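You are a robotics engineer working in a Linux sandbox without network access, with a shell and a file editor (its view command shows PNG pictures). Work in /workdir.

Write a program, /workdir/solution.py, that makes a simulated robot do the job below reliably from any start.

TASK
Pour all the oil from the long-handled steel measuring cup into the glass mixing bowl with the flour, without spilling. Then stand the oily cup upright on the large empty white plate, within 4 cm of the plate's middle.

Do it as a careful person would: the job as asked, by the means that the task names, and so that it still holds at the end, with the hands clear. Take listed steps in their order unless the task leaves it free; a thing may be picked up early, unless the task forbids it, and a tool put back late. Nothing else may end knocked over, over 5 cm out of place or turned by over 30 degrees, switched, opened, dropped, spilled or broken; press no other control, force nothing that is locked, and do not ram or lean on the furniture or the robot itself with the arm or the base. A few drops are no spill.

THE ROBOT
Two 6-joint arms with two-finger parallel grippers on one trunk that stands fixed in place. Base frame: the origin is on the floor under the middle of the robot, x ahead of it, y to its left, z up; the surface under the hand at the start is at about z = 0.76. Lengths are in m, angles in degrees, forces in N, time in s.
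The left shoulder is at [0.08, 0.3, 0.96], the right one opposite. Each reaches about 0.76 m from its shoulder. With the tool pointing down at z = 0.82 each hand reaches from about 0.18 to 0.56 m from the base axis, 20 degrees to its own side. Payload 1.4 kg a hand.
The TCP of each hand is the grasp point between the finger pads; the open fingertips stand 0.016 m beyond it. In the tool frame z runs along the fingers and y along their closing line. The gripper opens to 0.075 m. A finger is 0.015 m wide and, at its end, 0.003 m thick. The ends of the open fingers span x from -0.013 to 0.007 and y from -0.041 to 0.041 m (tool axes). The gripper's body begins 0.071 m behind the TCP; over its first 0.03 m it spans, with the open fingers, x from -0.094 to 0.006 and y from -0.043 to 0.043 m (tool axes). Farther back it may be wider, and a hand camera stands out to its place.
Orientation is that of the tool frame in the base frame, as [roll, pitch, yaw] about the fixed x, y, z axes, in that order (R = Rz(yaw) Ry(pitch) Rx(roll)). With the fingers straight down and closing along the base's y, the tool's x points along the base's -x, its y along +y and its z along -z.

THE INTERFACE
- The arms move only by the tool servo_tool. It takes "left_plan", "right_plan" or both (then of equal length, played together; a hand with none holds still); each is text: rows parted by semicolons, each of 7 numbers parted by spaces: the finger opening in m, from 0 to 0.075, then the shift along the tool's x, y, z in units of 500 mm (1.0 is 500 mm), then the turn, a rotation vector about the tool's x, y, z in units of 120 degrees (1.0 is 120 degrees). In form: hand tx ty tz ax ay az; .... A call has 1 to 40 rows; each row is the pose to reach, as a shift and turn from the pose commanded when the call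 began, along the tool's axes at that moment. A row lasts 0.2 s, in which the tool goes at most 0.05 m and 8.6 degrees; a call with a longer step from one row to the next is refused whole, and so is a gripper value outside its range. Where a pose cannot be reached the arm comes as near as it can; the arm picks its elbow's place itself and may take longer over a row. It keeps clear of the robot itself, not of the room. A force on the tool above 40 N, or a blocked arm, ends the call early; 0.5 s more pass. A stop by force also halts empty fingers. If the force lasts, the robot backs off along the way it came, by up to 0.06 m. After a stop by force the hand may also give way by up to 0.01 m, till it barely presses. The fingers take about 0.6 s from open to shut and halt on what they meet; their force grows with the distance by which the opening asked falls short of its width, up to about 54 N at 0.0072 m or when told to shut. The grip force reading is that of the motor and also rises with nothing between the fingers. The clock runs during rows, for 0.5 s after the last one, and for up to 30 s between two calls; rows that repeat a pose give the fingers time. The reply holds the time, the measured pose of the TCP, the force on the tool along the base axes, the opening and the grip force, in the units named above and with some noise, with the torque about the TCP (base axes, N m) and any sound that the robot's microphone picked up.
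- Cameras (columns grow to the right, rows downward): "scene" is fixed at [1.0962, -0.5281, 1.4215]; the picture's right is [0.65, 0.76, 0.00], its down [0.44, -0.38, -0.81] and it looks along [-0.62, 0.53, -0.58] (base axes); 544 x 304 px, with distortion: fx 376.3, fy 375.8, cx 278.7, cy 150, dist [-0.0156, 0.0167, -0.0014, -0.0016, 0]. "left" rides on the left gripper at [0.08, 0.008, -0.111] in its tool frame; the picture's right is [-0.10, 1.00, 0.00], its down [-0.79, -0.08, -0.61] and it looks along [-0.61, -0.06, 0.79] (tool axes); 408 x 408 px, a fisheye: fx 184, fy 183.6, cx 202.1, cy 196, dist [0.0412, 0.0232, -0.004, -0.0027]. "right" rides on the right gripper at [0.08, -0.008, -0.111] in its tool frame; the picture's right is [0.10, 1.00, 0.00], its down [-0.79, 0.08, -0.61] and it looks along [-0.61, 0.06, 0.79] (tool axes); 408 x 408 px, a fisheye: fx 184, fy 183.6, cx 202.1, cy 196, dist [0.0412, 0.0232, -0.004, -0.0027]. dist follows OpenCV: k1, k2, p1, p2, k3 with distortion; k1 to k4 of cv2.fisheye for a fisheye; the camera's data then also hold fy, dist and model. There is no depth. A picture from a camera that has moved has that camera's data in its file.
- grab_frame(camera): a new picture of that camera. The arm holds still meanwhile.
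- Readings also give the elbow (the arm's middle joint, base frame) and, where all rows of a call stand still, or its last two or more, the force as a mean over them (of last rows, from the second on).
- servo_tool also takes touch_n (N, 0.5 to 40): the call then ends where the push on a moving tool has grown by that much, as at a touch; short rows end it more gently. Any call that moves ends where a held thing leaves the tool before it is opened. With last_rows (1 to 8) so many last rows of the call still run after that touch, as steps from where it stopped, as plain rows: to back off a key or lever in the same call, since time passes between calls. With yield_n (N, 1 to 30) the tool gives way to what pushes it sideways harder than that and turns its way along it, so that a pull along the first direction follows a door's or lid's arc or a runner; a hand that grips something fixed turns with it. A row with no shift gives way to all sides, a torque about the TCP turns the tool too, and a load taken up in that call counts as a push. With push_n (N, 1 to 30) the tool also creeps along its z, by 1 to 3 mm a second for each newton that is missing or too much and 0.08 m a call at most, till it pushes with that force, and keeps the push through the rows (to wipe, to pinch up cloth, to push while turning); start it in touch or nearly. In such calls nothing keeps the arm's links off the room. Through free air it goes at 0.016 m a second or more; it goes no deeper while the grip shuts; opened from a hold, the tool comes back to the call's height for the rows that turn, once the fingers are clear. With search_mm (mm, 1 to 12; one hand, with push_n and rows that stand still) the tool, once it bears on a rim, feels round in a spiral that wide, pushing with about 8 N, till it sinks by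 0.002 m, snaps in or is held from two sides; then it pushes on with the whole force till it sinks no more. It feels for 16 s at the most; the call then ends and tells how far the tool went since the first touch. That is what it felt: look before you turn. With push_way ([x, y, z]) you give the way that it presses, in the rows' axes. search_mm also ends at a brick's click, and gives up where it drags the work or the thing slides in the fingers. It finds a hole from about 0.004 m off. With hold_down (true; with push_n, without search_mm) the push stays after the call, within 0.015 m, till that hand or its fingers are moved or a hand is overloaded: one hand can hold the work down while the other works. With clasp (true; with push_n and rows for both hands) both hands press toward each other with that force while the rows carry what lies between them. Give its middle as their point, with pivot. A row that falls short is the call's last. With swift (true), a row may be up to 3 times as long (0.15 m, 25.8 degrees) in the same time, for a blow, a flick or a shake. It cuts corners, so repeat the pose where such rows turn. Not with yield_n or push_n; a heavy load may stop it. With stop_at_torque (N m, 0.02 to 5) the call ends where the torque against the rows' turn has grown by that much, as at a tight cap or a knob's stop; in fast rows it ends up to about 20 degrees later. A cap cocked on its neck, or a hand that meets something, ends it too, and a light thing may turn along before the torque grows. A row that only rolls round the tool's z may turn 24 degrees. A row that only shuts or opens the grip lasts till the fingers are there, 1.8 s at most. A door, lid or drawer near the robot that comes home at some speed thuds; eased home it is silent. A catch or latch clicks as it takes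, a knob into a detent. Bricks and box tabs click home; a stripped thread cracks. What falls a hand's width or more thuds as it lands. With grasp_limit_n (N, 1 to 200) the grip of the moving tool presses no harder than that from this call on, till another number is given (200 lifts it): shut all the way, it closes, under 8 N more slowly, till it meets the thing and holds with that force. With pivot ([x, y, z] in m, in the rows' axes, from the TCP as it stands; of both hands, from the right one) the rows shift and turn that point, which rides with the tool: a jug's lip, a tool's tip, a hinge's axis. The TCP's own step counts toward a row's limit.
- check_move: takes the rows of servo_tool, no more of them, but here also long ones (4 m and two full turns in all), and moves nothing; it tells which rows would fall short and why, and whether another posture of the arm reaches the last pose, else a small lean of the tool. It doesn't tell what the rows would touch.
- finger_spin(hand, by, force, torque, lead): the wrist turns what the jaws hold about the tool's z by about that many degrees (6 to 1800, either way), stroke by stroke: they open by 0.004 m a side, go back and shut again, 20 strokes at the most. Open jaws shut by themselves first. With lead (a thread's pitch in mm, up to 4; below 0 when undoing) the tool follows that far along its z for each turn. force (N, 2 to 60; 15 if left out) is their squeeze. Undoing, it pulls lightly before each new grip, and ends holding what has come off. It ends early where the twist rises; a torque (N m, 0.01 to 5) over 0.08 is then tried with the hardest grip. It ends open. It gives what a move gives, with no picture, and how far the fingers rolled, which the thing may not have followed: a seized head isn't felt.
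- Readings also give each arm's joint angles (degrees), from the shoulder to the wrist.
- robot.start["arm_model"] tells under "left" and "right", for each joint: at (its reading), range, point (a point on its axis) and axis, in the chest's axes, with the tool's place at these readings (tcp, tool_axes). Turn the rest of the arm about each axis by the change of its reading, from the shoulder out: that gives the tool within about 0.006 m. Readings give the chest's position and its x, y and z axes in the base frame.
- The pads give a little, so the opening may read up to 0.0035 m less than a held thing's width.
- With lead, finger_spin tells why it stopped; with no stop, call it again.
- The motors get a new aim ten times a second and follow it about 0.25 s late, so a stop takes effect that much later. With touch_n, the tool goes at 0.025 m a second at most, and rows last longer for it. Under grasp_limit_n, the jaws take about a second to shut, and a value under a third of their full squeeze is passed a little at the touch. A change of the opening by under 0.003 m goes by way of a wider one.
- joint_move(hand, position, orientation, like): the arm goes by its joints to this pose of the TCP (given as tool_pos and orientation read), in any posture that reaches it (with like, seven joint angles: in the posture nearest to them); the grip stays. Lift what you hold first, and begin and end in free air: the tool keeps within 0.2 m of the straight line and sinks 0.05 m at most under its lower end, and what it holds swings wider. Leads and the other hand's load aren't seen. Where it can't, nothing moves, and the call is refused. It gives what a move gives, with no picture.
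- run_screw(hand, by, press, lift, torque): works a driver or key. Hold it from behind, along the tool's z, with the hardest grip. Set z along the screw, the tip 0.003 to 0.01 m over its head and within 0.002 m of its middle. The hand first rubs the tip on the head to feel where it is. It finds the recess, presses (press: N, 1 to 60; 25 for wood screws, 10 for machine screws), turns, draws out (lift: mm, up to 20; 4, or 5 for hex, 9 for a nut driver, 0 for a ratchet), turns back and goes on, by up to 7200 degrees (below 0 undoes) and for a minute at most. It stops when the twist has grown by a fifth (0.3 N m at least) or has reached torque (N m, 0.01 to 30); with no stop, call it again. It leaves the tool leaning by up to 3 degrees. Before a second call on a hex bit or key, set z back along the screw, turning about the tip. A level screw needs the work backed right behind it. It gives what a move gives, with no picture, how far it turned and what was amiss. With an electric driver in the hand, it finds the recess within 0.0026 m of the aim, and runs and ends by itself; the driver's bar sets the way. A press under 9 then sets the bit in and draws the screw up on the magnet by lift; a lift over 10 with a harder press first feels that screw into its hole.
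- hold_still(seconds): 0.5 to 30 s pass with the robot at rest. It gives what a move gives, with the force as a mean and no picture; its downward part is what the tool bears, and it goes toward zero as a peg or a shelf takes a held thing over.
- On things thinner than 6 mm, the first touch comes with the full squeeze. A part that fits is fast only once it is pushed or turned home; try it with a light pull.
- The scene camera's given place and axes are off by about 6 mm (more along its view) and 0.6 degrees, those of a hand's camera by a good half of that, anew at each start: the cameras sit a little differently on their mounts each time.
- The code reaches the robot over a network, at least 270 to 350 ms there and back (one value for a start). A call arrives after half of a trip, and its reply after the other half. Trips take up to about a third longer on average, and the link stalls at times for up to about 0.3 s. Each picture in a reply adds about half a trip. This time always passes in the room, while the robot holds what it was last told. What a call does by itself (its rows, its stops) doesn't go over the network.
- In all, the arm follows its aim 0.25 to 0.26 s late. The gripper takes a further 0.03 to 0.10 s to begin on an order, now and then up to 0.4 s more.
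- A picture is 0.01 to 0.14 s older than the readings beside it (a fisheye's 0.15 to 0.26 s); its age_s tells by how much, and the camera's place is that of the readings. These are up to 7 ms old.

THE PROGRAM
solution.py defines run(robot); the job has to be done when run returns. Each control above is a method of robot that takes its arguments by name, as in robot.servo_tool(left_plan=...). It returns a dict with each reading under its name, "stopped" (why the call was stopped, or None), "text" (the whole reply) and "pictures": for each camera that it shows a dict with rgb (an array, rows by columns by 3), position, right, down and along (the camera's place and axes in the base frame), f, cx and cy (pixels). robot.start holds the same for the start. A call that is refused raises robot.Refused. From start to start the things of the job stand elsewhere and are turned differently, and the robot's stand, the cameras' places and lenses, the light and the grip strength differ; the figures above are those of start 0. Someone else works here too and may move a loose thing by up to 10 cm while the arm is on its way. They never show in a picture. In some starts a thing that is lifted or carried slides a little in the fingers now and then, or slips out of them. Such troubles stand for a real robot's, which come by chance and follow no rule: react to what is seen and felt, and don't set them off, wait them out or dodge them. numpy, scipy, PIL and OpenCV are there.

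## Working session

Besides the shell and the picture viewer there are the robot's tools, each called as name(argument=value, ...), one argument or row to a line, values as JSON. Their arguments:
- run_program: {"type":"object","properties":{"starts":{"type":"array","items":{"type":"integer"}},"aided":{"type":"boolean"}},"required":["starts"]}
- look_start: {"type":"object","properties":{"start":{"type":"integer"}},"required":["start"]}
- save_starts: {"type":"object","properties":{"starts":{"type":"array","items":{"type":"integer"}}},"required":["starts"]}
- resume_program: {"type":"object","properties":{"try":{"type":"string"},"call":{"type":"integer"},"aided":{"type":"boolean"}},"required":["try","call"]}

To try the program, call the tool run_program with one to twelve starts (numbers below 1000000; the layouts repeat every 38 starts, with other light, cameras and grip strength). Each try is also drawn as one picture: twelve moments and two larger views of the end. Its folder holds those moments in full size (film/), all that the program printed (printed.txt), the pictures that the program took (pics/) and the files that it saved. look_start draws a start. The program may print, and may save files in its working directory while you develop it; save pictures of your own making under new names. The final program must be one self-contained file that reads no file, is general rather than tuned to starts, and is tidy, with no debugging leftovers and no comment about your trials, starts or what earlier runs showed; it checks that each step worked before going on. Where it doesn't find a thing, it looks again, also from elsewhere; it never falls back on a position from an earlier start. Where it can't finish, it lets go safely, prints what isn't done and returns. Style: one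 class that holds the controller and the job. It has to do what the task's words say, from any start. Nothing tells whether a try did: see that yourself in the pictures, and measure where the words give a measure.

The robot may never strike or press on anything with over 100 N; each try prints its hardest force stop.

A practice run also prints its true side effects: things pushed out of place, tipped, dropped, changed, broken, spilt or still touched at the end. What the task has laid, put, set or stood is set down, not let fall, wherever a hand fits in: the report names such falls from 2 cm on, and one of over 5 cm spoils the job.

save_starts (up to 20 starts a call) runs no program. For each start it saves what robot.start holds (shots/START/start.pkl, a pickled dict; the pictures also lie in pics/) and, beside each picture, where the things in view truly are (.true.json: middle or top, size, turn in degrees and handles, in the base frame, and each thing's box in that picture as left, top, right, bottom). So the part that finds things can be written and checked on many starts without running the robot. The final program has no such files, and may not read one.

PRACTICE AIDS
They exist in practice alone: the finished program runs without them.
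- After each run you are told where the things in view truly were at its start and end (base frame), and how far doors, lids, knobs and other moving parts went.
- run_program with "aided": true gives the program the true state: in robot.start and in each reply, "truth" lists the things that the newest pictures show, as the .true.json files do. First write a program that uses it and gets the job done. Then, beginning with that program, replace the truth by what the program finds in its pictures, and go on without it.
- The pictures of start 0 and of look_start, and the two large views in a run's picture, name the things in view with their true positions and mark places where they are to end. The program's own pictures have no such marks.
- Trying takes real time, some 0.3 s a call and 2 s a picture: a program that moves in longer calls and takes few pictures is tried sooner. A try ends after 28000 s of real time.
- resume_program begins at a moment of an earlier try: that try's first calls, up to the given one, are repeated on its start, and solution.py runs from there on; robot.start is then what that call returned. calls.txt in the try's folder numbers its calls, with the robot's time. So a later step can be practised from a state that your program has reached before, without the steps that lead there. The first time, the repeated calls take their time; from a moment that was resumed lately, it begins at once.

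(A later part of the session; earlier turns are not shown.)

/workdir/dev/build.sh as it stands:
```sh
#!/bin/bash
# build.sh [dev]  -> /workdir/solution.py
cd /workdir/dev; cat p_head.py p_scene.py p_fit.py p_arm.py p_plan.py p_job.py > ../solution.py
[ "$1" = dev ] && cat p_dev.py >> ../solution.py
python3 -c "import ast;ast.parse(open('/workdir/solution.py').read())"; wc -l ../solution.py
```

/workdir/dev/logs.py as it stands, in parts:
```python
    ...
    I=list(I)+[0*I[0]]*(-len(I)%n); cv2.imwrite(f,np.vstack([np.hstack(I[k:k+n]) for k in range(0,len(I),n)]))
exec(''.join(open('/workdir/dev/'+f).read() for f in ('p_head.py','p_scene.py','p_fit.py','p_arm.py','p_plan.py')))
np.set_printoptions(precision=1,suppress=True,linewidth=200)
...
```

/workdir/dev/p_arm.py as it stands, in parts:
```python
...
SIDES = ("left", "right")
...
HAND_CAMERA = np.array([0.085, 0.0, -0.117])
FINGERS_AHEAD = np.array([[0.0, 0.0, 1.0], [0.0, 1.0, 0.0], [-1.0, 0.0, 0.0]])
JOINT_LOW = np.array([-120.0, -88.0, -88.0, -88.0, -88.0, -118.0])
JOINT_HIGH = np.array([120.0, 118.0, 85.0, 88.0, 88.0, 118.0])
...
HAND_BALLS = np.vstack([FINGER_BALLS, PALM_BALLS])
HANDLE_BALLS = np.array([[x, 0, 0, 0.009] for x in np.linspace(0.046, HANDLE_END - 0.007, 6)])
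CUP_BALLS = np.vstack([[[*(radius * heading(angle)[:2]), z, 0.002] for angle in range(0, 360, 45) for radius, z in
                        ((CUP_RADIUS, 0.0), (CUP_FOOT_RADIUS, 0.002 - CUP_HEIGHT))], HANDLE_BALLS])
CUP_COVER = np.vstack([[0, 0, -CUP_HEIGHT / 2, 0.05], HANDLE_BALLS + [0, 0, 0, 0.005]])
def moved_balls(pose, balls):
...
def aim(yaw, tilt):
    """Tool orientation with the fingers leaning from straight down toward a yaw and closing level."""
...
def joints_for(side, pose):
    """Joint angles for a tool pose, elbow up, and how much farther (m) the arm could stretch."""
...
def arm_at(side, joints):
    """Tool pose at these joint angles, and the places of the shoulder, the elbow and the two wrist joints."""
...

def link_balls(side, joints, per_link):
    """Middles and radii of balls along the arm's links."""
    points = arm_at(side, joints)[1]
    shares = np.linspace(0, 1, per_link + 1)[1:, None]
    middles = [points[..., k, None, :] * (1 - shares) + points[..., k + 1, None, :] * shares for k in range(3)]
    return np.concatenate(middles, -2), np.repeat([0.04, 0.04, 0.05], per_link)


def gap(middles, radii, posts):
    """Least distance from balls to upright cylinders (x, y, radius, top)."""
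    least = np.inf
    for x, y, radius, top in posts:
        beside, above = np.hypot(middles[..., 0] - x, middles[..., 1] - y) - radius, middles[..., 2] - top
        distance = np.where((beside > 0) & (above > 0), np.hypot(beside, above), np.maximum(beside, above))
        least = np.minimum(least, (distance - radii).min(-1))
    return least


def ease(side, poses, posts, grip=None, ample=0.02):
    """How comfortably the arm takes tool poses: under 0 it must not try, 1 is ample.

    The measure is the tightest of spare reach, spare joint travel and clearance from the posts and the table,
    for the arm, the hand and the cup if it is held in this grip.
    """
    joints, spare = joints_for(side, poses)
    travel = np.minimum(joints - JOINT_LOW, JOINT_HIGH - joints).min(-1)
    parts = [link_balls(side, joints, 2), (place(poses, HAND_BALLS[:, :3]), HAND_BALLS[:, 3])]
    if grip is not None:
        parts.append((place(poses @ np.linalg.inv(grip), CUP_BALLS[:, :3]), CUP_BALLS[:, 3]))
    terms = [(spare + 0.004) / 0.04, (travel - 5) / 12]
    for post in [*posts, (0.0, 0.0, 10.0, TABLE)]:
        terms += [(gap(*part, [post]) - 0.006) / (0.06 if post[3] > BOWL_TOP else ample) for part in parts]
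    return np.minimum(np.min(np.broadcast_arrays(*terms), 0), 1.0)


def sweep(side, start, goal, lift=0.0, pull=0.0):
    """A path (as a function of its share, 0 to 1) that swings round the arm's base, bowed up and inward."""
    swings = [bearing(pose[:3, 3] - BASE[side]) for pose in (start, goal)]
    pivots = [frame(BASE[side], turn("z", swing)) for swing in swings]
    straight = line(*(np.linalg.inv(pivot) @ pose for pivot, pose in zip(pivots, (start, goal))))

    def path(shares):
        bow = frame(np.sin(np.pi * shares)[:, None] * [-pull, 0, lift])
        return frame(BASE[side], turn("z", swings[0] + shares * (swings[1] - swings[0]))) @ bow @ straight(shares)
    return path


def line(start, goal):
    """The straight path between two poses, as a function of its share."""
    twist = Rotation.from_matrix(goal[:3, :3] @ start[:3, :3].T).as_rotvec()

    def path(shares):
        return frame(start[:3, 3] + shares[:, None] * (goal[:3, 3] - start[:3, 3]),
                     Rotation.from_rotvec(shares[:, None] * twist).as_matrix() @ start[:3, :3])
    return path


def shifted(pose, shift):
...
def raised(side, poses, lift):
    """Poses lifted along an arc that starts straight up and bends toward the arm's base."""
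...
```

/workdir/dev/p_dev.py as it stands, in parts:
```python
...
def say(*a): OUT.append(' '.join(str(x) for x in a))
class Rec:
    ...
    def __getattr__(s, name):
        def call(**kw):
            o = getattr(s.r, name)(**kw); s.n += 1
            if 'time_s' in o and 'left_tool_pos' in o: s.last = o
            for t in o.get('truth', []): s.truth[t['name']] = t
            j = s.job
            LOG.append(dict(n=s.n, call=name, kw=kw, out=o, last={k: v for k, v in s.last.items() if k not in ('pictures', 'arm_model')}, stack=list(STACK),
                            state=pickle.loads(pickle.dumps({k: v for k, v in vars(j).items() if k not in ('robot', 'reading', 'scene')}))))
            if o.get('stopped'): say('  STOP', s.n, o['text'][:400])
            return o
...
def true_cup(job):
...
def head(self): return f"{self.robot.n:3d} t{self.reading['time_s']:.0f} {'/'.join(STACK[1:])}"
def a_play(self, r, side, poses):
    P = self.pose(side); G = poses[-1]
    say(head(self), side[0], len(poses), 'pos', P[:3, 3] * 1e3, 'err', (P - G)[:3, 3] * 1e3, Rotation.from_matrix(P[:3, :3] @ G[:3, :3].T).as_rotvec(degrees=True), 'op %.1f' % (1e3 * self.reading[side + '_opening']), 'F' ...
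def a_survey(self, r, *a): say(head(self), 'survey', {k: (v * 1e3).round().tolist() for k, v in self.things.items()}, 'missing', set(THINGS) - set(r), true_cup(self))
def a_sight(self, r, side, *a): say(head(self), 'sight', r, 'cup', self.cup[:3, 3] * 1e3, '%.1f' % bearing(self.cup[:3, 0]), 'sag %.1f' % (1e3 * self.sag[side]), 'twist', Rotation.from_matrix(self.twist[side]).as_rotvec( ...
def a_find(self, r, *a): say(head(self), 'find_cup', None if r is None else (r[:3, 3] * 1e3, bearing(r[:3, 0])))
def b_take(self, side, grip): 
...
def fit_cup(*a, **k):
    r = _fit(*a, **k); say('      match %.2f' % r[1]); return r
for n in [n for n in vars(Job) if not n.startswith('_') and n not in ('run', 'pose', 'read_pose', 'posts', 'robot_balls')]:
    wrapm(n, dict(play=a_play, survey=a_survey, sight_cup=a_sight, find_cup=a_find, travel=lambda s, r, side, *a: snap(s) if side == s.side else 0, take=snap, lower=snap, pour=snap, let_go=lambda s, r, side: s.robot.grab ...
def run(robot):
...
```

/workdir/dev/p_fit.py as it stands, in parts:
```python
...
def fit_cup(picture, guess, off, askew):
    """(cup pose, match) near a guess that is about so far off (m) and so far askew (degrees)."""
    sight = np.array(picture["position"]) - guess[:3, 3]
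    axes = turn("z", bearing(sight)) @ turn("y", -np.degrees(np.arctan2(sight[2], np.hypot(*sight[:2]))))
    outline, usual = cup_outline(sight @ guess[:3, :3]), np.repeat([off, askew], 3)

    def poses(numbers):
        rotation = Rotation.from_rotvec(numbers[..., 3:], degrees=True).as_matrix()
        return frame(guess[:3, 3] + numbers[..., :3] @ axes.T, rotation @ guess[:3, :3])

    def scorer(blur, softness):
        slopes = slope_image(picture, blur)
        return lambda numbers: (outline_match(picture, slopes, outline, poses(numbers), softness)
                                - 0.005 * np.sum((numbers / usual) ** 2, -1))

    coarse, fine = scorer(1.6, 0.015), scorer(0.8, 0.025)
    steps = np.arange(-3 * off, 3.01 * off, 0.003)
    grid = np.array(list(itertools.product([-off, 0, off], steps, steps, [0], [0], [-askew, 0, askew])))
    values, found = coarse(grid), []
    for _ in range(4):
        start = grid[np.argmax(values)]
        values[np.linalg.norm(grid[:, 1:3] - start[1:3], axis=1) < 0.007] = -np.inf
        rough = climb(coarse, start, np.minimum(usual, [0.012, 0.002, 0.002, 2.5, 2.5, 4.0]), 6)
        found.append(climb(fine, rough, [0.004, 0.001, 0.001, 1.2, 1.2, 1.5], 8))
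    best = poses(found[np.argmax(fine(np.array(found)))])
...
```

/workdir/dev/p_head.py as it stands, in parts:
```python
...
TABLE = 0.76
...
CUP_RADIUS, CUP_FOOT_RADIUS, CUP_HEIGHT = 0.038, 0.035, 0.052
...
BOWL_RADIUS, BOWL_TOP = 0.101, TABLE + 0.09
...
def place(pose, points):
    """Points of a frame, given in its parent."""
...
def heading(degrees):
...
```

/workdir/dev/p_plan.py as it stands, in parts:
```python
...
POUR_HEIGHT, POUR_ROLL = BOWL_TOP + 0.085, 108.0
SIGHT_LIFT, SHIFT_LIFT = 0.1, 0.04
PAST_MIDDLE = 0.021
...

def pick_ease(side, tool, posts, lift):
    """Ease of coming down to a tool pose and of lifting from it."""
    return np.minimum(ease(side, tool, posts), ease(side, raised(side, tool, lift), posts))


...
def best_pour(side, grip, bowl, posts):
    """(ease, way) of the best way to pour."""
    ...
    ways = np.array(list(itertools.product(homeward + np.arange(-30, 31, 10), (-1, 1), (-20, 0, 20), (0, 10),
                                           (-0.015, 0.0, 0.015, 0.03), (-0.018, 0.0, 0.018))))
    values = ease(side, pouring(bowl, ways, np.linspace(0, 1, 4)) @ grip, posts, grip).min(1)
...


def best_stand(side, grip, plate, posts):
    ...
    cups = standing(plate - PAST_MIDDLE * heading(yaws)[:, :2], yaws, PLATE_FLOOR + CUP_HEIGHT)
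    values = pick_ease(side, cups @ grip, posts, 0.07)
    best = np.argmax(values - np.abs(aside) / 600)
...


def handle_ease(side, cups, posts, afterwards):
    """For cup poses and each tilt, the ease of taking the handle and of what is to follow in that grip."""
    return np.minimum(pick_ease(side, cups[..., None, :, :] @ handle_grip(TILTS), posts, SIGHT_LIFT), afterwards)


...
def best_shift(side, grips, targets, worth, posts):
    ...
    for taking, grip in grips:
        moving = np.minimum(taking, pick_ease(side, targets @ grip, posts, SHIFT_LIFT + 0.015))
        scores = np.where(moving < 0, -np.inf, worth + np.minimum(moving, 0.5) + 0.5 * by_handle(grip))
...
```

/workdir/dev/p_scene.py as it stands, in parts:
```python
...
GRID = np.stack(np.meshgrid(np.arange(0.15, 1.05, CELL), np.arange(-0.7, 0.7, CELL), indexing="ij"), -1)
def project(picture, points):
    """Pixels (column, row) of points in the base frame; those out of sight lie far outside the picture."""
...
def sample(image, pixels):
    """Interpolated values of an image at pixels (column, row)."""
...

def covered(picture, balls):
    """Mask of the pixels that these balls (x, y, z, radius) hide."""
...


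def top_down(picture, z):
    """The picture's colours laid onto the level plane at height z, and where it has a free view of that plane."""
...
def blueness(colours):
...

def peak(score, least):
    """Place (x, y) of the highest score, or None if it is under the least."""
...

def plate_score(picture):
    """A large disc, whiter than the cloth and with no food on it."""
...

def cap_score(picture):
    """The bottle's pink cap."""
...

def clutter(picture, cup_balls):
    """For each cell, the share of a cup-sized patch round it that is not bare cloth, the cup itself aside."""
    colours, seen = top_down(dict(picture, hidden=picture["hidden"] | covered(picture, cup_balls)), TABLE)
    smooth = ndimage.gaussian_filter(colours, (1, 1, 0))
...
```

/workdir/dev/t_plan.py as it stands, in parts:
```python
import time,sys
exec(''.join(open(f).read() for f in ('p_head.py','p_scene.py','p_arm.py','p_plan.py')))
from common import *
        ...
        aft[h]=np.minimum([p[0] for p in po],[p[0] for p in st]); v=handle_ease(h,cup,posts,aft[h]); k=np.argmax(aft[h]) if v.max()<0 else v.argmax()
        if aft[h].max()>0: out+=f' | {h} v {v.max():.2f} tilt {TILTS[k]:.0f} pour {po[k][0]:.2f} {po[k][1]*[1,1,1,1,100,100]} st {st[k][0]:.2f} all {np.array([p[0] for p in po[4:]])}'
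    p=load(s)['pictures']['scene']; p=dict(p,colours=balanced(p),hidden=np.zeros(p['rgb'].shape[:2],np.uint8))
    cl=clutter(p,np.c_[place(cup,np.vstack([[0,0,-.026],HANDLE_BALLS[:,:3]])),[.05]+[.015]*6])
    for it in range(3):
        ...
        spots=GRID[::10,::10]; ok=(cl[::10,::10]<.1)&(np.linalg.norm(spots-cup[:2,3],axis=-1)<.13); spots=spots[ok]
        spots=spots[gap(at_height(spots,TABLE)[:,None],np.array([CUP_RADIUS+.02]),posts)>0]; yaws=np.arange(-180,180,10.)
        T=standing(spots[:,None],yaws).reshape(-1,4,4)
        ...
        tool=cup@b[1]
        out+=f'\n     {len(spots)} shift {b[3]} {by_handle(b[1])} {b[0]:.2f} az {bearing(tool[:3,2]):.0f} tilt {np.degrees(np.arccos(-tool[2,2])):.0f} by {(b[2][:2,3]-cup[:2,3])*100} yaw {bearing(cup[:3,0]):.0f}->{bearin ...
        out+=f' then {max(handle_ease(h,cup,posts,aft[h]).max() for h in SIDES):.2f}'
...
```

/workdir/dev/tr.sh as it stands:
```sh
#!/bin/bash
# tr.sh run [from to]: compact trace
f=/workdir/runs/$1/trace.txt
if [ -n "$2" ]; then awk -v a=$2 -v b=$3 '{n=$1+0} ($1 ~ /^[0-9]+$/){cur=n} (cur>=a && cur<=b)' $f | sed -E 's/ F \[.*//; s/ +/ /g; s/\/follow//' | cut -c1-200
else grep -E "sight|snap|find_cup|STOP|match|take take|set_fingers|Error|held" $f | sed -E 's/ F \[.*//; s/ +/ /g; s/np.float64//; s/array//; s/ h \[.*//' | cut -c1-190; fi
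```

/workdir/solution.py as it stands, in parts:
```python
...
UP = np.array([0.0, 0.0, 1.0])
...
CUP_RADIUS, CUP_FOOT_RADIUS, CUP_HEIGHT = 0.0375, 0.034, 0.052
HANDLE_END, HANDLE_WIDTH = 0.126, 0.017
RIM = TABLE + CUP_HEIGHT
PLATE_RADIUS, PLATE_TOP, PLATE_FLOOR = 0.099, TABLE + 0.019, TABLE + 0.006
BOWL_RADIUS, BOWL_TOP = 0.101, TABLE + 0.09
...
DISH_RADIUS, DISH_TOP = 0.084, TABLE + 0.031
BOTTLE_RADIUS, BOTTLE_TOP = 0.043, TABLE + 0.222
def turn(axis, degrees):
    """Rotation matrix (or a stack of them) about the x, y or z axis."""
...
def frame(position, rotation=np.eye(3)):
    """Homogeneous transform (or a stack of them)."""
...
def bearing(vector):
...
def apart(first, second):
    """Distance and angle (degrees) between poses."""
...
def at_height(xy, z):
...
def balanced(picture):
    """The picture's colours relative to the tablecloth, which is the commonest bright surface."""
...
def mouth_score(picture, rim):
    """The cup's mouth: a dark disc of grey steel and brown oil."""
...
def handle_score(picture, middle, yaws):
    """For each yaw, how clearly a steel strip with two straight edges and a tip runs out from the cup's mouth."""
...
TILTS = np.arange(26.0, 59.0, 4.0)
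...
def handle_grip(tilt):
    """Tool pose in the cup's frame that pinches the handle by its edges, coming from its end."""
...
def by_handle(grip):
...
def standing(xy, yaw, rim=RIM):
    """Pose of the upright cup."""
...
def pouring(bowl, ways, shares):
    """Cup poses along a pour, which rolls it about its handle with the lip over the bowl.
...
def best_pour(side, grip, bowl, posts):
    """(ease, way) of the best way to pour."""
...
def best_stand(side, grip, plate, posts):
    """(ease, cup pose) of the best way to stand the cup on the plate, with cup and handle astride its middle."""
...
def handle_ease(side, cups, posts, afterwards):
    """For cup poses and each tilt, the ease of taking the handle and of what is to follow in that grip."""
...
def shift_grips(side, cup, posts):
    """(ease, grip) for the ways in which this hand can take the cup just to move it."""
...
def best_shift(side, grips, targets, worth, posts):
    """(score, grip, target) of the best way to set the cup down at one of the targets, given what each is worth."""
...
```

```bash
cd /workdir/dev && mkdir -p old && cp p_*.py old/ && mv old_fit.py old/ && python3 - <<'EOF'
import re
# ---- fit: wider depth grid
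s=open('p_fit.py').read()
s=s.replace("itertools.product([-off, 0, off], steps, steps, [0], [0], [-askew, 0, askew])","itertools.product(off * np.arange(-2, 3), steps, steps, [0], [0], [-askew, 0, askew])")
open('p_fit.py','w').write(s)

# ---- scene
s=open('p_scene.py').read()
a=s.index('def covered'); b=s.index('def top_down')
s=s[:a]+'''def masked(picture, balls):
    """The picture with the pixels that these balls (x, y, z, radius) cover marked as hidden."""
    hidden = picture["hidden"].copy()
    distances = np.linalg.norm(balls[:, :3] - picture["position"], axis=1)
    for pixel, radius, distance in zip(project(picture, balls[:, :3]), balls[:, 3], distances):
        if distance > 0.1:
            cv2.circle(hidden, tuple(int(value) for value in pixel), int(picture["f"] * radius / distance), 1, -1)
    return dict(picture, hidden=hidden)


'''+s[b:]
a=s.index('def peak'); b=s.index('def plate_score')
s=s[:a]+'''def peak(score, least, near=None, within=0.15):
    """Place (x, y) of the highest score, anywhere or near a given place; None if it is under the least."""
    if near is not None:
        score = np.where(np.linalg.norm(GRID - near, axis=-1) < within, score, 0.0)
    cell = np.unravel_index(np.argmax(score), score.shape)
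    if score[cell] < least:
        return None
    weights = (np.linalg.norm(GRID - GRID[cell], axis=-1) < 0.015) * np.maximum(score - 0.85 * score[cell], 0)
    return np.tensordot(weights, GRID, 2) / weights.sum()


'''+s[b:]
a=s.index('def cap_score')
s=s[:a]+'''def oil_share(picture, middle):
    """The share of the cup's mouth that looks brown rather than grey."""
    points = middle + np.linspace(0.006, CUP_RADIUS - 0.008, 8)[:, None, None] * heading(np.arange(0, 360, 10))
    colours = sample(picture["colours"], project(picture, points))
    steel = np.percentile(blueness(colours), 75)
    return np.mean((blueness(colours) < steel - 0.1) & (colours.mean(-1) < 0.4))


'''+s[a:]
s=s.replace('''def clutter(picture, cup_balls):
    """For each cell, the share of a cup-sized patch round it that is not bare cloth, the cup itself aside."""
    colours, seen = top_down(dict(picture, hidden=picture["hidden"] | covered(picture, cup_balls)), TABLE)''','''def clutter(picture):
    """For each cell, the share of a cup-sized patch round it that is seen not to be bare cloth."""
    colours, seen = top_down(picture, TABLE)''')
open('p_scene.py','w').write(s)

# ---- arm
s=open('p_arm.py').read()
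s=s.replace("JOINT_LOW = np.array([-120.0, -88.0, -88.0, -88.0, -88.0, -118.0])","JOINT_LOW = np.array([-120.0, -88.0, -72.0, -88.0, -88.0, -118.0])")
s=s.replace("""118.0])

# Balls""","""118.0])
JOINT_LAG = np.array([0.2, 0.6, 0.3, 0.4, 0.3, 0.25])      # how far friction holds a joint behind its command
JOINT_ERROR = np.array([0.7, 1.3, 1.4, 1.5, 1.4, 2.0])     # how far a joint commonly lies from its reading

# Balls""")
a=s.index('def ease'); b=s.index('def sweep')
s=s[:a]+'''def clearances(side, poses, posts, grip=None):
    """For the table and each post, the room left by the arm, the hand and the cup if it is held in this grip.

    Only a third of the room beside a tall post counts.
    """
    parts = [link_balls(side, joints_for(side, poses)[0], 2), (place(poses, HAND_BALLS[:, :3]), HAND_BALLS[:, 3])]
    if grip is not None:
        parts.append((place(poses @ np.linalg.inv(grip), CUP_BALLS[:, :3]), CUP_BALLS[:, 3]))
    return np.array([(np.min([gap(*part, [post]) for part in parts], 0) - 0.006) / (3 if post[3] > BOWL_TOP else 1)
                     for post in [(0.0, 0.0, 10.0, TABLE), *posts]])


def reach_ease(side, poses):
    """How comfortably the arm reaches tool poses: under 0 it does not, 1 is ample."""
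    joints, spare = joints_for(side, poses)
    travel = np.minimum(joints - JOINT_LOW, JOINT_HIGH - joints).min(-1)
    return np.minimum(np.minimum(spare / 0.04, (travel - 4) / 12), 1.0)


def ease(side, poses, posts, grip=None):
    """How comfortably the arm takes tool poses among the posts, on the same scale."""
    return np.minimum(reach_ease(side, poses), clearances(side, poses, posts, grip).min(0) / 0.02)


'''+s[b:]
a=s.index('def line')
s=s[:a]+'''def best_sweep(side, start, goal, posts, grip):
    """The least bowed sweep that keeps clear of everything, or None."""
    best, least = None, np.inf
    for bow in itertools.product((0, 0.015, 0.03, 0.06, 0.1, 0.16), (0, 0.03, 0.07, 0.13)):
        path = sweep(side, start, goal, *bow)
        poses = path(np.linspace(0.04, 0.96, 24))
        room, short = clearances(side, poses, posts, grip), np.maximum(-reach_ease(side, poses), 0)
        cost = sum(bow) + 3 * np.sum(np.maximum(1 - room / 0.03, 0) ** 3, 0).mean() + short.mean()
        if cost < least and room[:, 3:].min() > -0.004:
            best, least = path, cost
    return best


'''+s[a:]
s=s.replace('def sweep(side, start, goal, lift=0.0, pull=0.0)','def sweep(side, start, goal, lift, pull)')
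open('p_arm.py','w').write(s)

# ---- plan
s=open('p_plan.py').read()
s=s.replace("SIGHT_LIFT, SHIFT_LIFT = 0.1, 0.04","SIGHT_LIFTS, CARRY_LIFT = (0.16, 0.125, 0.09), 0.045")
s=s.replace('''def pick_ease(side, tool, posts, lift):
    """Ease of coming down to a tool pose and of lifting from it."""
    return np.minimum(ease(side, tool, posts), ease(side, raised(side, tool, lift), posts))''','''def pick_ease(side, tool, posts, lifts=SIGHT_LIFTS[::2]):
    """Ease of a tool pose and of the poses that lie by these lifts above it."""
    return np.min([ease(side, raised(side, tool, lift), posts) for lift in (0.0, *lifts)], 0)''')
s=s.replace("pick_ease(side, cups @ grip, posts, 0.07)","pick_ease(side, cups @ grip, posts, [0.08])")
s=s.replace(", posts, SIGHT_LIFT)",", posts)").replace("posts, SHIFT_LIFT + 0.015)","posts, [0.07])")
s=s.replace("(-0.015, 0.0, 0.015, 0.03), (-0.018","(-0.015, 0.0, 0.015, 0.03, 0.042), (-0.018")
open('p_plan.py','w').write(s)

s=open('t_plan.py').read()
s=s.replace("cl=clutter(p,np.c_[place(cup,np.vstack([[0,0,-.026],HANDLE_BALLS[:,:3]])),[.05]+[.015]*6])","cl=clutter(masked(p,moved_balls(cup,CUP_COVER)))").replace("posts,.05)","posts,[.07])").replace("CUP_RADIUS+.02]","CUP_RADIUS+.025]")
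s=s.replace(""" all {np.array([p[0] for p in po[4:]])}'""","'")
open('t_plan.py','w').write(s)
EOF
(OMP_NUM_THREADS=1 python3 t_plan.py $(seq 0 18) > ../out/p1.txt &  OMP_NUM_THREADS=1 python3 t_plan.py $(seq 19 37) > ../out/p2.txt; wait); cat ../out/p1.txt ../out/p2.txt | sed -E 's/ +/ /g'
```

```text
0 | left v -7.41 tilt 58 pour 0.37 [115.92 -1. -20. 10. 1.5 0. ] st 0.72
 43 shift left False -3.24 az -13 tilt 61 by [-11.12 0.2 ] yaw 16->50 take 0.12 put 0.12 then -3.13
 27 shift left False 0.75 az -87 tilt 50 by [0. 0.] yaw 50->120 take 0.55 put 0.49 then 0.37 8.3s
1 | left v 0.63 tilt 54 pour 0.63 [131.51 -1. -20. 0. 1.5 0. ] st 0.69 | right v 0.69 tilt 54 pour 0.72 [-130.87 1. 20. 10. 1.5 0. ] st 0.69 2.4s
2 | left v 0.69 tilt 54 pour 0.69 [105.98 -1. -20. 10. 1.5 0. ] st 0.69 2.6s
3 | left v 0.69 tilt 54 pour 0.69 [105.98 -1. -20. 10. 1.5 0. ] st 0.69 2.5s
4 | left v 0.69 tilt 54 pour 0.69 [105.98 -1. -20. 10. 1.5 0. ] st 0.69 2.5s
5 | left v -5.63 tilt 54 pour 0.58 [112.3 -1. -20. 10. 3. 0. ] st 0.69
 59 shift left False -0.25 az -34 tilt 61 by [-6.63 1.85] yaw 57->100 take 0.12 put 0.12 then -0.19
 48 shift left False 0.98 az -65 tilt 50 by [ 0. -2.5] yaw 100->140 take 0.55 put 0.54 then 0.58 7.1s
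6 | left v 0.37 tilt 58 pour 0.37 [115.92 -1. -20. 10. 1.5 0. ] st 0.72 2.3s
7 | left v 0.69 tilt 54 pour 0.69 [105.98 -1. -20. 10. 1.5 0. ] st 0.69 2.7s
8 | left v 0.67 tilt 54 pour 0.67 [109.77 -1. -20. 10. 1.5 -1.8 ] st 0.69 2.9s
9 | left v 0.69 tilt 54 pour 0.69 [105.98 -1. -20. 10. 1.5 0. ] st 0.69 2.6s
10 | left v 0.58 tilt 54 pour 0.58 [112.3 -1. -20. 10. 3. 0. ] st 0.69 2.7s
11 | left v -4.42 tilt 58 pour 0.81 [105.98 -1. -20. 10. 1.5 0. ] st 0.72
 52 shift left False 0.94 az -75 tilt 50 by [-3.72 2.47] yaw 43->100 take 0.54 put 1.00 then 0.69 6.6s
12 | left v -3.85 tilt 58 pour 0.81 [105.98 -1. -20. 10. 1.5 0. ] st 0.72
 47 shift left False 0.96 az -17 tilt 34 by [-2.09 1.83] yaw 34->90 take 0.67 put 0.58 then 0.67 8.8s
13 | left v 0.69 tilt 54 pour 0.69 [105.98 -1. -20. 10. 1.5 0. ] st 0.69 2.4s
14 | left v 0.67 tilt 54 pour 0.67 [109.77 -1. -20. 10. 1.5 -1.8 ] st 0.69 2.3s
15 | left v 0.69 tilt 54 pour 0.69 [105.98 -1. -20. 10. 1.5 0. ] st 0.69 2.3s
16 | left v 0.69 tilt 54 pour 0.69 [105.98 -1. -20. 10. 1.5 0. ] st 0.69 2.5s
17 | left v 0.67 tilt 54 pour 0.67 [109.77 -1. -20. 10. 1.5 -1.8 ] st 0.69 2.4s
18 | left v -6.41 tilt 58 pour 0.82 [109.77 -1. -20. 10. 1.5 -1.8 ] st 0.72
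 60 shift left False -2.83 az -26 tilt 56 by [-11.07 -0.88] yaw 44->60 take 0.18 put 0.75 then -2.82
 29 shift left False 0.95 az -79 tilt 42 by [ 0. -2.5] yaw 60->130 take 0.54 put 0.87 then 0.67 6.7s
19 | left v 0.67 tilt 54 pour 0.67 [109.77 -1. -20. 10. 1.5 -1.8 ] st 0.69 2.9s
20 | left v 0.67 tilt 54 pour 0.67 [109.77 -1. -20. 10. 1.5 -1.8 ] st 0.69 2.6s
21 | left v 0.67 tilt 54 pour 0.67 [109.77 -1. -20. 10. 1.5 -1.8 ] st 0.69 2.6s
22 | left v 0.67 tilt 54 pour 0.67 [109.77 -1. -20. 10. 1.5 -1.8 ] st 0.69 2.6s
23 | left v -5.47 tilt 58 pour 0.81 [105.98 -1. -20. 10. 1.5 0. ] st 0.72
 59 shift left False 0.82 az -52 tilt 56 by [-11.37 4.82] yaw 44->100 take 0.71 put 0.75 then 0.63 5.3s
24 | left v 0.69 tilt 54 pour 0.69 [105.98 -1. -20. 10. 1.5 0. ] st 0.69 2.1s
25 | left v 0.58 tilt 54 pour 0.58 [112.3 -1. -20. 10. 3. 0. ] st 0.69 2.3s
26 | left v 0.67 tilt 54 pour 0.67 [109.77 -1. -20. 10. 1.5 -1.8 ] st 0.69 2.5s
27 | left v 0.69 tilt 54 pour 0.69 [105.98 -1. -20. 10. 1.5 0. ] st 0.69 2.5s
28 | left v -5.50 tilt 58 pour 0.82 [109.77 -1. -20. 10. 1.5 -1.8 ] st 0.72
 34 shift left False 0.53 az -55 tilt 56 by [-8.38 9.43] yaw 46->100 take 0.37 put 0.21 then 0.67 3.9s
29 | left v 0.69 tilt 54 pour 0.69 [105.98 -1. -20. 10. 1.5 0. ] st 0.69 2.7s
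30 | left v 0.69 tilt 54 pour 0.69 [105.98 -1. -20. 10. 1.5 0. ] st 0.69 2.8s
31 | left v 0.37 tilt 58 pour 0.37 [115.92 -1. -20. 10. 1.5 0. ] st 0.72 2.7s
32 | left v -5.13 tilt 58 pour 0.81 [105.98 -1. -20. 10. 1.5 0. ] st 0.72
 40 shift left False 0.88 az -68 tilt 56 by [-6.93 5.82] yaw 37->90 take 0.75 put 0.62 then 0.64 5.3s
33 | left v -5.68 tilt 54 pour 0.58 [112.3 -1. -20. 10. 3. 0. ] st 0.69
 36 shift right False 0.82 az -29 tilt 42 by [-5.65 5.67] yaw 33->120 take 0.66 put 0.83 then 0.58 5.7s
34 | left v -6.38 tilt 58 pour 0.37 [115.92 -1. -20. 10. 1.5 0. ] st 0.72
 49 shift left False 0.51 az 13 tilt 50 by [-10.45 6.73] yaw -33->-140 take 0.71 put 0.58 then 0.37 7.7s
35 | left v -5.09 tilt 58 pour 0.81 [105.98 -1. -20. 10. 1.5 0. ] st 0.72
 50 shift left False 0.87 az -64 tilt 50 by [-7.93 1.62] yaw 37->90 take 0.64 put 0.74 then 0.58 5.6s
36 | left v 0.69 tilt 54 pour 0.69 [105.98 -1. -20. 10. 1.5 0. ] st 0.69 2.3s
37 | left v -1.99 tilt 54 pour 0.58 [112.3 -1. -20. 10. 3. 0. ] st 0.69
 64 shift right True 1.49 az 35 tilt 42 by [-1.56 2. ] yaw -145->-180 take 1.00 put 0.79 then 0.58 4.8s
```

```bash
cd /workdir/dev && cat > p_job.py <<'EOF'
# ---------------------------------------------------------------- the job

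# For each thing: how it is found, the least score that counts, and the room it takes (radius, top).
THINGS = {"plate": (plate_score, 0.45, PLATE_RADIUS, PLATE_TOP), "bowl": (flour_score, 0.55, BOWL_RADIUS, BOWL_TOP),
          "dish": (dish_score, 0.2, DISH_RADIUS, DISH_TOP), "bottle": (cap_score, 0.35, BOTTLE_RADIUS, BOTTLE_TOP)}
PARKED = {"left": frame([0.33, 0.42, 1.08], aim(20, 30)), "right": frame([0.33, -0.42, 1.08], aim(-20, 30))}
LOOKOUTS = {"left": frame([0.45, 0.2, 1.08], aim(-20, 32)), "right": frame([0.45, -0.2, 1.08], aim(20, 32))}
OPEN = 0.042
MOST_STEPS, MOST_POURS = 24, 3


class Job:
    """Moves the arms, keeps track of the things on the table and works through the task."""

    def __init__(self, robot):
        self.robot = robot
        self.reading = robot.start
        self.opening = {side: OPEN for side in SIDES}
        self.command = {side: self.read_joints(side) for side in SIDES}
        self.droop = {side: np.zeros(6) for side in SIDES}      # what each joint's command must add for its load
        self.offsets = {side: np.zeros(6) for side in SIDES}    # how far each joint truly lies from its reading
        self.stopped = None                                     # the arm that was stopped and has yet to recover
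        self.scene, self.scene_shift = None, np.zeros(3)        # the shift brings that camera into line with the hand
        self.things = {}
        self.cup = None                                         # its pose where it stands or last stood
        self.side = self.grip = None                            # the hand that holds it, and that hand's pose on it
        self.full, self.pours = True, 0

    # ---- moving

    def read_pose(self, side):
        angles = self.reading[f"{side}_orientation"]
        return frame(self.reading[f"{side}_tool_pos"], Rotation.from_euler("xyz", angles, degrees=True).as_matrix())

    def read_joints(self, side):
        return joints_for(side, self.read_pose(side))[0]

    def pose(self, side):
        """The tool's true pose, as far as it is known."""
        return arm_at(side, self.read_joints(side) + self.offsets[side])[0]

    def play(self, side, poses):
        """One call of the arm. The rows lead the poses by the joints' lag and droop, and keep within their range."""
        wanted, before = joints_for(side, poses)[0] - self.offsets[side], self.read_joints(side)
        lead, commands = self.command[side] - before - self.droop[side], []
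        for joints, step in zip(wanted, np.diff(wanted, axis=0, prepend=[before])):
            lead = np.clip(lead + 3 * step, -JOINT_LAG, JOINT_LAG)
            commands.append(np.clip(joints + lead + self.droop[side], JOINT_LOW, JOINT_HIGH))
        steps = np.linalg.inv(arm_at(side, self.command[side])[0]) @ arm_at(side, np.array(commands))[0]
        rows = np.column_stack([np.full(len(steps), self.opening[side]), steps[:, :3, 3] / 0.5,
                                Rotation.from_matrix(steps[:, :3, :3]).as_rotvec(degrees=True) / 120])
        plan = "; ".join(" ".join(f"{number:.5f}" for number in row) for row in rows)
        self.reading = self.robot.servo_tool(**{f"{side}_plan": plan})
        if self.reading["stopped"] or "out of reach" in self.reading["text"]:
            self.command[side] = self.read_joints(side)
        else:
            self.command[side] = commands[-1]
            self.droop[side] += 0.7 * (commands[-1] - lead - self.read_joints(side) - self.droop[side])
        if self.reading["stopped"]:
            self.stopped = side
            raise InterruptedError(f"The {side} arm was stopped: {self.reading['stopped']}")

    def follow(self, side, path, speed, legs=1):
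        """Go along a path at up to this speed (m/s), in legs that each start and end gently."""
        def duration(curve):
            samples = curve(np.linspace(0, 1, 21))
            distance, degrees = apart(samples[:-1], samples[1:])
            return 20 * 1.5 * max(distance.max(), degrees.max() / 170) / speed

        for first, last in itertools.pairwise(np.linspace(0, 1, max(legs, int(duration(path) / 7) + 1) + 1)):
            off = np.linalg.inv(path(np.array([first]))[0]) @ self.pose(side)

            def leg(shares):
                return path(first + shares * (last - first)) @ line(off, np.eye(4))(shares)

            shares = np.linspace(0, 1, int(np.clip(np.ceil(duration(leg) / 0.2), 2, 39)) + 1)[1:]
            self.play(side, leg(np.append(shares ** 2 * (3 - 2 * shares), 1.0)))

    def settle(self, side, goal, within):
        """Work the soft joints up to a pose close by. Returns the distance that is left."""
        for _ in range(4):
            distance, degrees = apart(self.pose(side), goal)
            if distance < within and degrees < 500 * within:
                break
            self.follow(side, line(self.pose(side), goal), 0.06)
        return apart(self.pose(side), goal)[0]

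    def go(self, side, goal, speed, within):
        self.follow(side, line(self.pose(side), goal), speed)
        return self.settle(side, goal, within)

    def travel(self, side, goal, within):
        """Swing to a pose, clear of everything."""
        grip = self.grip if side == self.side else None
        path = best_sweep(side, self.pose(side), goal, self.posts(), grip)
        if path is None:
            raise RuntimeError(f"the {side} arm has no clear way")
        self.follow(side, path, 0.2 if grip is None else 0.1 if self.full else 0.14)
        self.settle(side, goal, within)

    def set_fingers(self, side, opening):
        self.opening[side] = opening
        self.play(side, np.array([self.pose(side)] * 5))

    def rise(self, side):
        """Lift the hand above everything on the table; it leans forward so that its camera goes straight up."""
        hand, leaning = shifted(self.pose(side), 0.05 * UP), aim(0, 35)
        self.follow(side, line(self.pose(side), hand), 0.1)
        above = at_height(hand[:3, 3] + (hand[:3, :3] - leaning) @ HAND_CAMERA, PARKED[side][2, 3])
        self.follow(side, line(hand, frame(above, leaning)), 0.2)

    def park(self):
        """Take the empty hands out of the cameras' way."""
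        for side in SIDES:
            if apart(self.pose(side), PARKED[side])[0] > 0.05:
                self.travel(side, PARKED[side], 0.03)

    # ---- seeing

    def posts(self):
        return [(*xy, *THINGS[name][2:]) for name, xy in self.things.items()]

    def held_cup(self):
        return self.pose(self.side) @ np.linalg.inv(self.grip)

    def look(self, camera):
        """A new picture, with the camera's place corrected, its colours balanced and the arms masked."""
        picture = dict(self.robot.grab_frame(camera=camera)["pictures"][camera])
        fix = self.pose(camera) @ np.linalg.inv(self.read_pose(camera)) if camera in SIDES else frame(self.scene_shift)
        picture["position"] = place(fix, np.array([picture["position"]]))[0]
        for axis in ("right", "down", "along"):
            picture[axis] = fix[:3, :3] @ picture[axis]
        picture.update(colours=balanced(picture), hidden=np.zeros(picture["rgb"].shape[:2], np.uint8))
        for side in SIDES:
            middles, radii = link_balls(side, self.read_joints(side), 8)
            picture = masked(picture, np.column_stack([middles, radii + 0.01]))
            picture = masked(picture, moved_balls(self.pose(side), HAND_BALLS))
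        return picture

    def find_things(self, picture):
        """The places of the things that a picture shows. With the cup in hand they are sought near their last places."""
        known = {}
        if self.grip is not None:
            picture, known = masked(picture, moved_balls(self.held_cup(), CUP_COVER)), self.things
        places = {name: peak(score(picture), least, known.get(name)) for name, (score, least, *_) in THINGS.items()}
        return {name: xy for name, xy in places.items() if xy is not None}

    def find_cup(self, picture):
        """Pose of the cup if it is seen standing on the table or on the plate, else None."""
        rim = RIM
        xy = peak(mouth_score(picture, rim), 0.45)
        if xy is not None and "plate" in self.things and np.linalg.norm(xy - self.things["plate"]) < PLATE_RADIUS:
            rim = PLATE_FLOOR + CUP_HEIGHT
            xy = peak(mouth_score(picture, rim), 0.4, xy)
        if xy is None:
            return None
        yaws = np.arange(-180, 180, 1.5)
        return standing(xy, yaws[np.argmax(handle_score(picture, at_height(xy, rim), yaws))], rim)

    def find_mouth(self, cup):
        """The middle of the cup's mouth if the scene picture shows it near this pose, else None."""
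        xy = peak(mouth_score(self.scene, cup[2, 3]), 0.4, cup[:2, 3], 0.035)
        return None if xy is None else at_height(xy, cup[2, 3])

    def survey(self):
        """Look over the table and note where the things are. Returns the names of those that were seen."""
        self.scene = self.look("scene")
        found = self.find_things(self.scene)
        self.things.update(found)
        return set(found)

    def search(self):
        """Find the cup and the things, first with the scene camera; for what that misses, the hands look too."""
        for _ in range(2):
            self.park()
            seen = self.survey()
            cup = self.find_cup(self.scene)
            for side in SIDES:
                if cup is not None and {"bowl", "plate"} <= seen and (self.cup is not None or seen == set(THINGS)):
                    break
                self.travel(side, LOOKOUTS[side], 0.03)
                picture = self.look(side)
                self.park()
                found = self.find_things(picture)
                shifts = [self.things[name] - found[name] for name in seen & set(found)]
                shift = np.median(shifts, 0) if shifts else np.zeros(2)
                self.things.update({name: xy + shift for name, xy in found.items() if name not in seen})
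                seen |= set(found)
                if cup is None:
                    cup = self.find_cup(dict(picture, position=picture["position"] + at_height(shift, 0.0)))
            missing = ["cup"] * (cup is None) + sorted({"plate", "bowl" if self.full else "plate"} - seen)
            if not missing:
                self.cup = cup
                return
        raise RuntimeError(f"the {' and the '.join(missing)} could not be found")

    def has_stayed(self, name):
        """Whether a thing is seen where it was. If no camera sees it, the cup is set down to free the view."""
        before = self.things[name]
        if name not in self.survey():
            found = self.find_things(self.look(self.side))
            if name not in found:
                self.set_aside()
                return False
            self.things[name] = found[name]
        return np.linalg.norm(self.things[name] - before) < 0.025

    def check_oil(self, middle):
        """Note it if the scene picture shows oil in the cup's mouth."""
        if middle is not None and oil_share(self.scene, middle) > 0.1:
            self.full = True

    def sight_cup(self, side, grip):
        """Come down toward a grip and fix the cup in the hand's camera on the way. True if the views agree.

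        The cup stands level at a known height, so the views also show how far the arm's joints are off.
        """
        first, offsets, views = self.cup, self.offsets[side], []
        for lift in SIGHT_LIFTS:
            self.go(side, raised(side, self.cup @ grip, lift), 0.08, 0.015)
            off, askew = (0.006, 1.5) if views else (0.015, 3.0)
            seen, match = fit_cup(self.look(side), self.cup, off, askew)
            if match > 0.52 and apart(seen, self.cup)[0] < 3.5 * off:
                views.append((self.read_joints(side), np.linalg.inv(self.pose(side)) @ seen))
                self.offsets[side], self.cup, misfit = reconcile(side, views, offsets, first)
        if len(views) < 2 or misfit > 2.0:
            self.offsets[side], self.cup = offsets, first
            return False
        shift = self.cup[:3, 3] - first[:3, 3]
        self.scene_shift = self.scene_shift + shift
        self.things = {name: xy + shift[:2] for name, xy in self.things.items()}
        return True

    # ---- planning

    def to_pour(self):
        return self.full and self.pours < MOST_POURS

    def prospects(self):
        """For each hand and tilt of the handle grip, the ease of the rest of the job, or else of its next step."""
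        posts, grips = self.posts(), handle_grip(TILTS)
        stand = np.array([[best_stand(side, grip, self.things["plate"], posts)[0] for grip in grips] for side in SIDES])
        if not self.to_pour():
            return dict(zip(SIDES, stand))
        pour = np.array([[best_pour(side, grip, self.things["bowl"], posts)[0] for grip in grips] for side in SIDES])
        both = np.minimum(pour, stand)
        return dict(zip(SIDES, both if both.max() > 0.1 else pour))

    def resting_places(self, cup):
        """Poses on bare cloth round the cup's present place, and what each is worth for taking it up again."""
        posts, prospects = self.posts(), self.prospects()
        spots = GRID[::10, ::10][clutter(masked(self.scene, moved_balls(cup, CUP_COVER)))[::10, ::10] < 0.1]
        spots = spots[gap(at_height(spots, TABLE)[:, None], CUP_RADIUS + 0.025, posts) > 0]
        if not len(spots):
            raise RuntimeError("there is no free place to set the cup down")
        distances = np.linalg.norm(spots - cup[:2, 3], axis=1)
        spots = spots[distances < distances.min() + 0.125]
        targets = standing(spots[:, None], np.arange(-180, 180, 10.0)).reshape(-1, 4, 4)
        value = np.max([handle_ease(side, targets, posts, prospects[side]).max(-1) for side in SIDES], 0)
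        distance, degrees = apart(cup, targets)
        return targets, np.minimum(value, 0.6) - 1.5 * distance - degrees / 600

    def choose_grip(self):
        """(hand, grip): by the handle if the job can go on from there, else so as to move the cup to where it can."""
        posts, prospects = self.posts(), self.prospects()
        values = np.array([handle_ease(side, self.cup, posts, prospects[side]) for side in SIDES])
        hand, tilt = np.unravel_index(np.argmax(values), values.shape)
        if values.max() > 0.1:
            return SIDES[hand], handle_grip(TILTS[tilt])
        targets, worth = self.resting_places(self.cup)
        shifts = {side: best_shift(side, shift_grips(side, self.cup, posts), targets, worth, posts) for side in SIDES}
        side = max(SIDES, key=lambda name: shifts[name][0])
        if shifts[side][1] is None:
            raise RuntimeError("neither hand can reach the cup")
        return side, shifts[side][1]

    # ---- the steps

    def pinches(self, side, grip):
        """Whether the fingers have halted at the width of the handle or of the wall."""
        low, high = (0.013, 0.021) if by_handle(grip) else (0.0025, 0.013)
        return low < self.reading[f"{side}_opening"] < high

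    def take(self, side, grip):
        """Come down on the cup, pinch it and lift it. Where anything is amiss, the hand backs off instead."""
        self.travel(side, raised(side, self.cup @ grip, SIGHT_LIFTS[0]), 0.03)
        self.survey()
        cup = self.find_cup(self.scene)
        if cup is not None and apart(cup, self.cup)[0] > 0.03:
            return
        if not self.sight_cup(side, grip) or ease(side, self.cup @ grip, self.posts()) < -0.15:
            return
        tool = self.cup @ grip
        self.go(side, raised(side, tool, 0.03), 0.06, 0.004)
        if self.go(side, tool, 0.04, 0.003) < 0.007:
            self.set_fingers(side, 0.0)
        if not self.pinches(side, grip):
            return self.let_go(side)
        self.side, self.grip = side, np.linalg.inv(self.cup) @ self.pose(side)
        self.go(side, raised(side, tool, CARRY_LIFT), 0.04, 0.008)

    def let_go(self, side):
        """Open the fingers and take the hand up off the cup."""
        self.side = self.grip = None
        self.droop[side] = np.zeros(6)
        self.set_fingers(side, OPEN)
        self.go(side, raised(side, self.pose(side), SIGHT_LIFTS[-1]), 0.08, 0.02)

    def lower(self, target):
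        """Let the cup down in small steps until the hand no longer follows because the cup stands."""
        side, tool = self.side, target @ self.grip
        self.go(side, raised(side, tool, 0.018), 0.04, 0.004)
        shortfall = 0.0
        for _ in range(16):
            before = self.pose(side)[2, 3]
            step = frame(at_height(tool[:3, 3], before - 0.005), tool[:3, :3])
            self.follow(side, line(self.pose(side), step), 0.03)
            after = self.pose(side)[2, 3]
            shortfall = max(0.0, shortfall + 0.003 - (before - after))
            if shortfall > (0.004 if after < tool[2, 3] + 0.01 else 0.012) or after < tool[2, 3] - 0.015:
                break

    def set_down(self, target):
        self.travel(self.side, raised(self.side, target @ self.grip, CARRY_LIFT), 0.01)
        self.lower(target)
        self.let_go(self.side)

    def set_aside(self):
        """Stand the cup on the table where a hand can go on with it."""
        target = best_shift(self.side, [(1.0, self.grip)], *self.resting_places(self.held_cup()), self.posts())[2]
        self.set_down(self.cup if target is None else target)

    def pour(self):
        """Carry the cup over the bowl and, once the bowl is seen to be still there, empty it."""
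        side, grip = self.side, self.grip
        for lift in (0.02, 0.0):
            value, way = best_pour(side, grip, self.things["bowl"], self.posts())
            if value < -0.1:
                return self.set_aside()
            ready = pouring(self.things["bowl"], way, np.zeros(1))[0] @ grip
            self.travel(side, raised(side, ready, lift), 0.01)
            if lift and not self.has_stayed("bowl"):
                return

        def rolling(first, last):
            return lambda shares: pouring(self.things["bowl"], way, first + shares * (last - first)) @ grip

        self.follow(side, rolling(0, 0.3), 0.09, 2)
        self.settle(side, rolling(0, 0.3)(np.ones(1))[0], 0.006)
        self.follow(side, rolling(0.3, 1), 0.06, 4)
        self.reading = self.robot.hold_still(seconds=4.0)
        overturned = self.held_cup()[2, 2] < -0.15 and self.pinches(side, grip)
        self.follow(side, rolling(1, 0), 0.12, 3)
        self.full, self.pours = not overturned, self.pours + 1
        self.go(side, raised(side, ready, 0.02), 0.08, 0.01)

    def set_on_plate(self):
        """Carry the cup over the plate and, once the plate is seen to be still there, stand it in its middle."""
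        side, plate = self.side, self.things["plate"]
        value, target = best_stand(side, self.grip, plate, self.posts())
        if value < -0.1:
            return self.set_aside()
        self.travel(side, raised(side, target @ self.grip, 0.06), 0.01)
        if not self.has_stayed("plate"):
            return
        target = shifted(target, at_height(self.things["plate"] - plate, 0.0))
        for tries_left in (2, 1, 0):
            self.lower(target)
            self.scene = self.look("scene")
            middle = self.find_mouth(target)
            if middle is None or np.linalg.norm(middle - target[:3, 3]) < 0.008 or not tries_left:
                break
            self.grip = np.linalg.inv(frame(middle, self.held_cup()[:3, :3])) @ self.pose(side)
            self.go(side, raised(side, self.pose(side), 0.022), 0.04, 0.008)
        self.let_go(side)

    def on_plate(self):
        """Whether both the cup's body and its middle, counting the handle, are near the middle of the plate."""
        ends = place(self.cup, np.array([[0, 0, 0], [(HANDLE_END - CUP_RADIUS) / 2, 0, 0]]))
        return np.linalg.norm(ends[:, :2] - self.things["plate"], axis=1).max() < 0.035

    def recover(self):
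        """After a stop: bring the cup level and up if it is still held, else open the hand and lift it."""
        side, self.stopped = self.stopped, None
        if side == self.side and self.pinches(side, self.grip):
            cup = self.held_cup()
            self.go(side, raised(side, standing(cup[:3, 3], bearing(cup[:3, 0]), cup[2, 3]) @ self.grip, 0.03), 0.08, 0.01)
        else:
            self.let_go(side)

    def advance(self):
        """Do the next step that the state of things calls for. True once the job is seen to be done."""
        if self.stopped:
            self.recover()
        elif self.grip is None:
            self.search()
            self.check_oil(self.find_mouth(self.cup))
            if not self.to_pour() and self.on_plate():
                return True
            self.take(*self.choose_grip())
        elif not self.pinches(self.side, self.grip):
            self.let_go(self.side)
        else:
            self.survey()
            self.check_oil(self.find_mouth(self.held_cup()))
            if not by_handle(self.grip):
                self.set_aside()
            elif self.to_pour():
                self.pour()
            else:
                self.set_on_plate()
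        return False

    def work(self):
        for side in SIDES:
            self.rise(side)
        for _ in range(MOST_STEPS):
            try:
                if self.advance():
                    return
            except InterruptedError as stop:
                print(stop)
        raise RuntimeError("it took too many attempts")

    def give_up(self):
        """Put the cup back where it stood and take the hands away."""
        if self.stopped:
            self.recover()
        if self.grip is not None:
            self.set_down(self.cup)
        self.park()

    def run(self):
        troubles = (RuntimeError, InterruptedError, self.robot.Refused)
        try:
            self.work()
            print("The cup stands on the plate;", "oil may be left in it." if self.full else "its oil is in the bowl.")
        except troubles as trouble:
            undone = "the oil is not poured and the cup" if self.full else "the oil is poured, but the cup"
            print(f"Not done: {undone} does not stand in the middle of the plate ({trouble}).")
            try:
                self.give_up()
            except troubles as further:
                print(f"The hands could not be taken clear ({further}).")


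def run(robot):
    Job(robot).run()
EOF
python3 - <<'EOF'
s=open('p_arm.py').read()
a=s.index('def link_balls')
s=s[:a]+'''def reconcile(side, views, offsets, cup):
    """(joint offsets, cup pose, misfit) near the given ones that best explain views of the standing cup.

    A view is the joints' readings and the cup's pose in the tool's frame. The misfit is about 1 for sound views.
    """
    joints, in_hand = (np.array(column) for column in zip(*views))

    def estimate(numbers):
        moved = shifted(cup, at_height(0.01 * numbers[6:8], 0.0)) @ frame(np.zeros(3), turn("z", 2.0 * numbers[8]))
        return offsets + JOINT_ERROR * numbers[:6], moved

    def errors(numbers):
        new_offsets, new_cup = estimate(numbers)
        off = np.linalg.inv(new_cup) @ arm_at(side, joints + new_offsets)[0] @ in_hand
        return np.append(off[:, :3, 3] / 0.003, Rotation.from_matrix(off[:, :3, :3]).as_rotvec(degrees=True) / 1.2)

    best = optimize.least_squares(lambda numbers: np.append(numbers, errors(numbers)), np.zeros(9)).x
    return *estimate(best), np.sqrt(np.mean(errors(best) ** 2))


'''+s[a:]
open('p_arm.py','w').write(s)

s=open('p_dev.py').read()
a=s.index('def a_sight'); b=s.index('def a_find')
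s=s[:a]+'''def a_sight(self, r, side, *a): say(head(self), 'sight', r, 'cup', self.cup[:3, 3] * 1e3, '%.1f' % bearing(self.cup[:3, 0]), 'offsets', self.offsets[side], 'shift', self.scene_shift * 1e3, true_cup(self))
def a_mouth(self, r, cup): say(head(self), 'mouth', None if r is None else ((r - cup[:3, 3]) * 1e3, 'oil %.2f' % oil_share(self.scene, r)))
def a_things(self, r, p): say(head(self), 'things', p['model'][:4], {k: (v * 1e3).round().tolist() for k, v in r.items()}) if p['model'] == 'fisheye' else 0
_rec = reconcile
def reconcile(*a):
    r = _rec(*a); say('      misfit %.2f' % r[2]); return r
'''+s[b:]
s=s.replace("say('      match %.2f' % r[1]); return r","say('      match %.2f moved %.0f' % (r[1], 1e3 * apart(r[0], a[1])[0])); return r")
s=s.replace("('run', 'pose', 'read_pose', 'posts', 'robot_balls')","('run', 'work', 'pose', 'read_pose', 'read_joints', 'posts', 'held_cup', 'to_pour', 'pinches')").replace("find_cup=a_find,","find_cup=a_find, find_mouth=a_mouth, find_things=a_things,")
s=s.replace(", let_go=lambda s, r, side: s.robot.grab_frame(camera=side))",")")
s=s.replace("'op %.1f' % (1e3 * self.reading[side + '_opening']),","'op %.1f' % (1e3 * self.reading[side + '_opening']), 'dr', self.droop[side][1:4],")
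s=s.replace("o['text'][:400])","o['stopped'])")
open('p_dev.py','w').write(s)
EOF
sed -i 's/sight|snap|find_cup|STOP|match|/sight_cup sight|snap|find_cup|STOP|match|misfit|mouth|things fish|/' tr.sh
./build.sh dev; python3 -m pyflakes ../solution.py 2>/dev/null | head
```

```text
1119 ../solution.py
```

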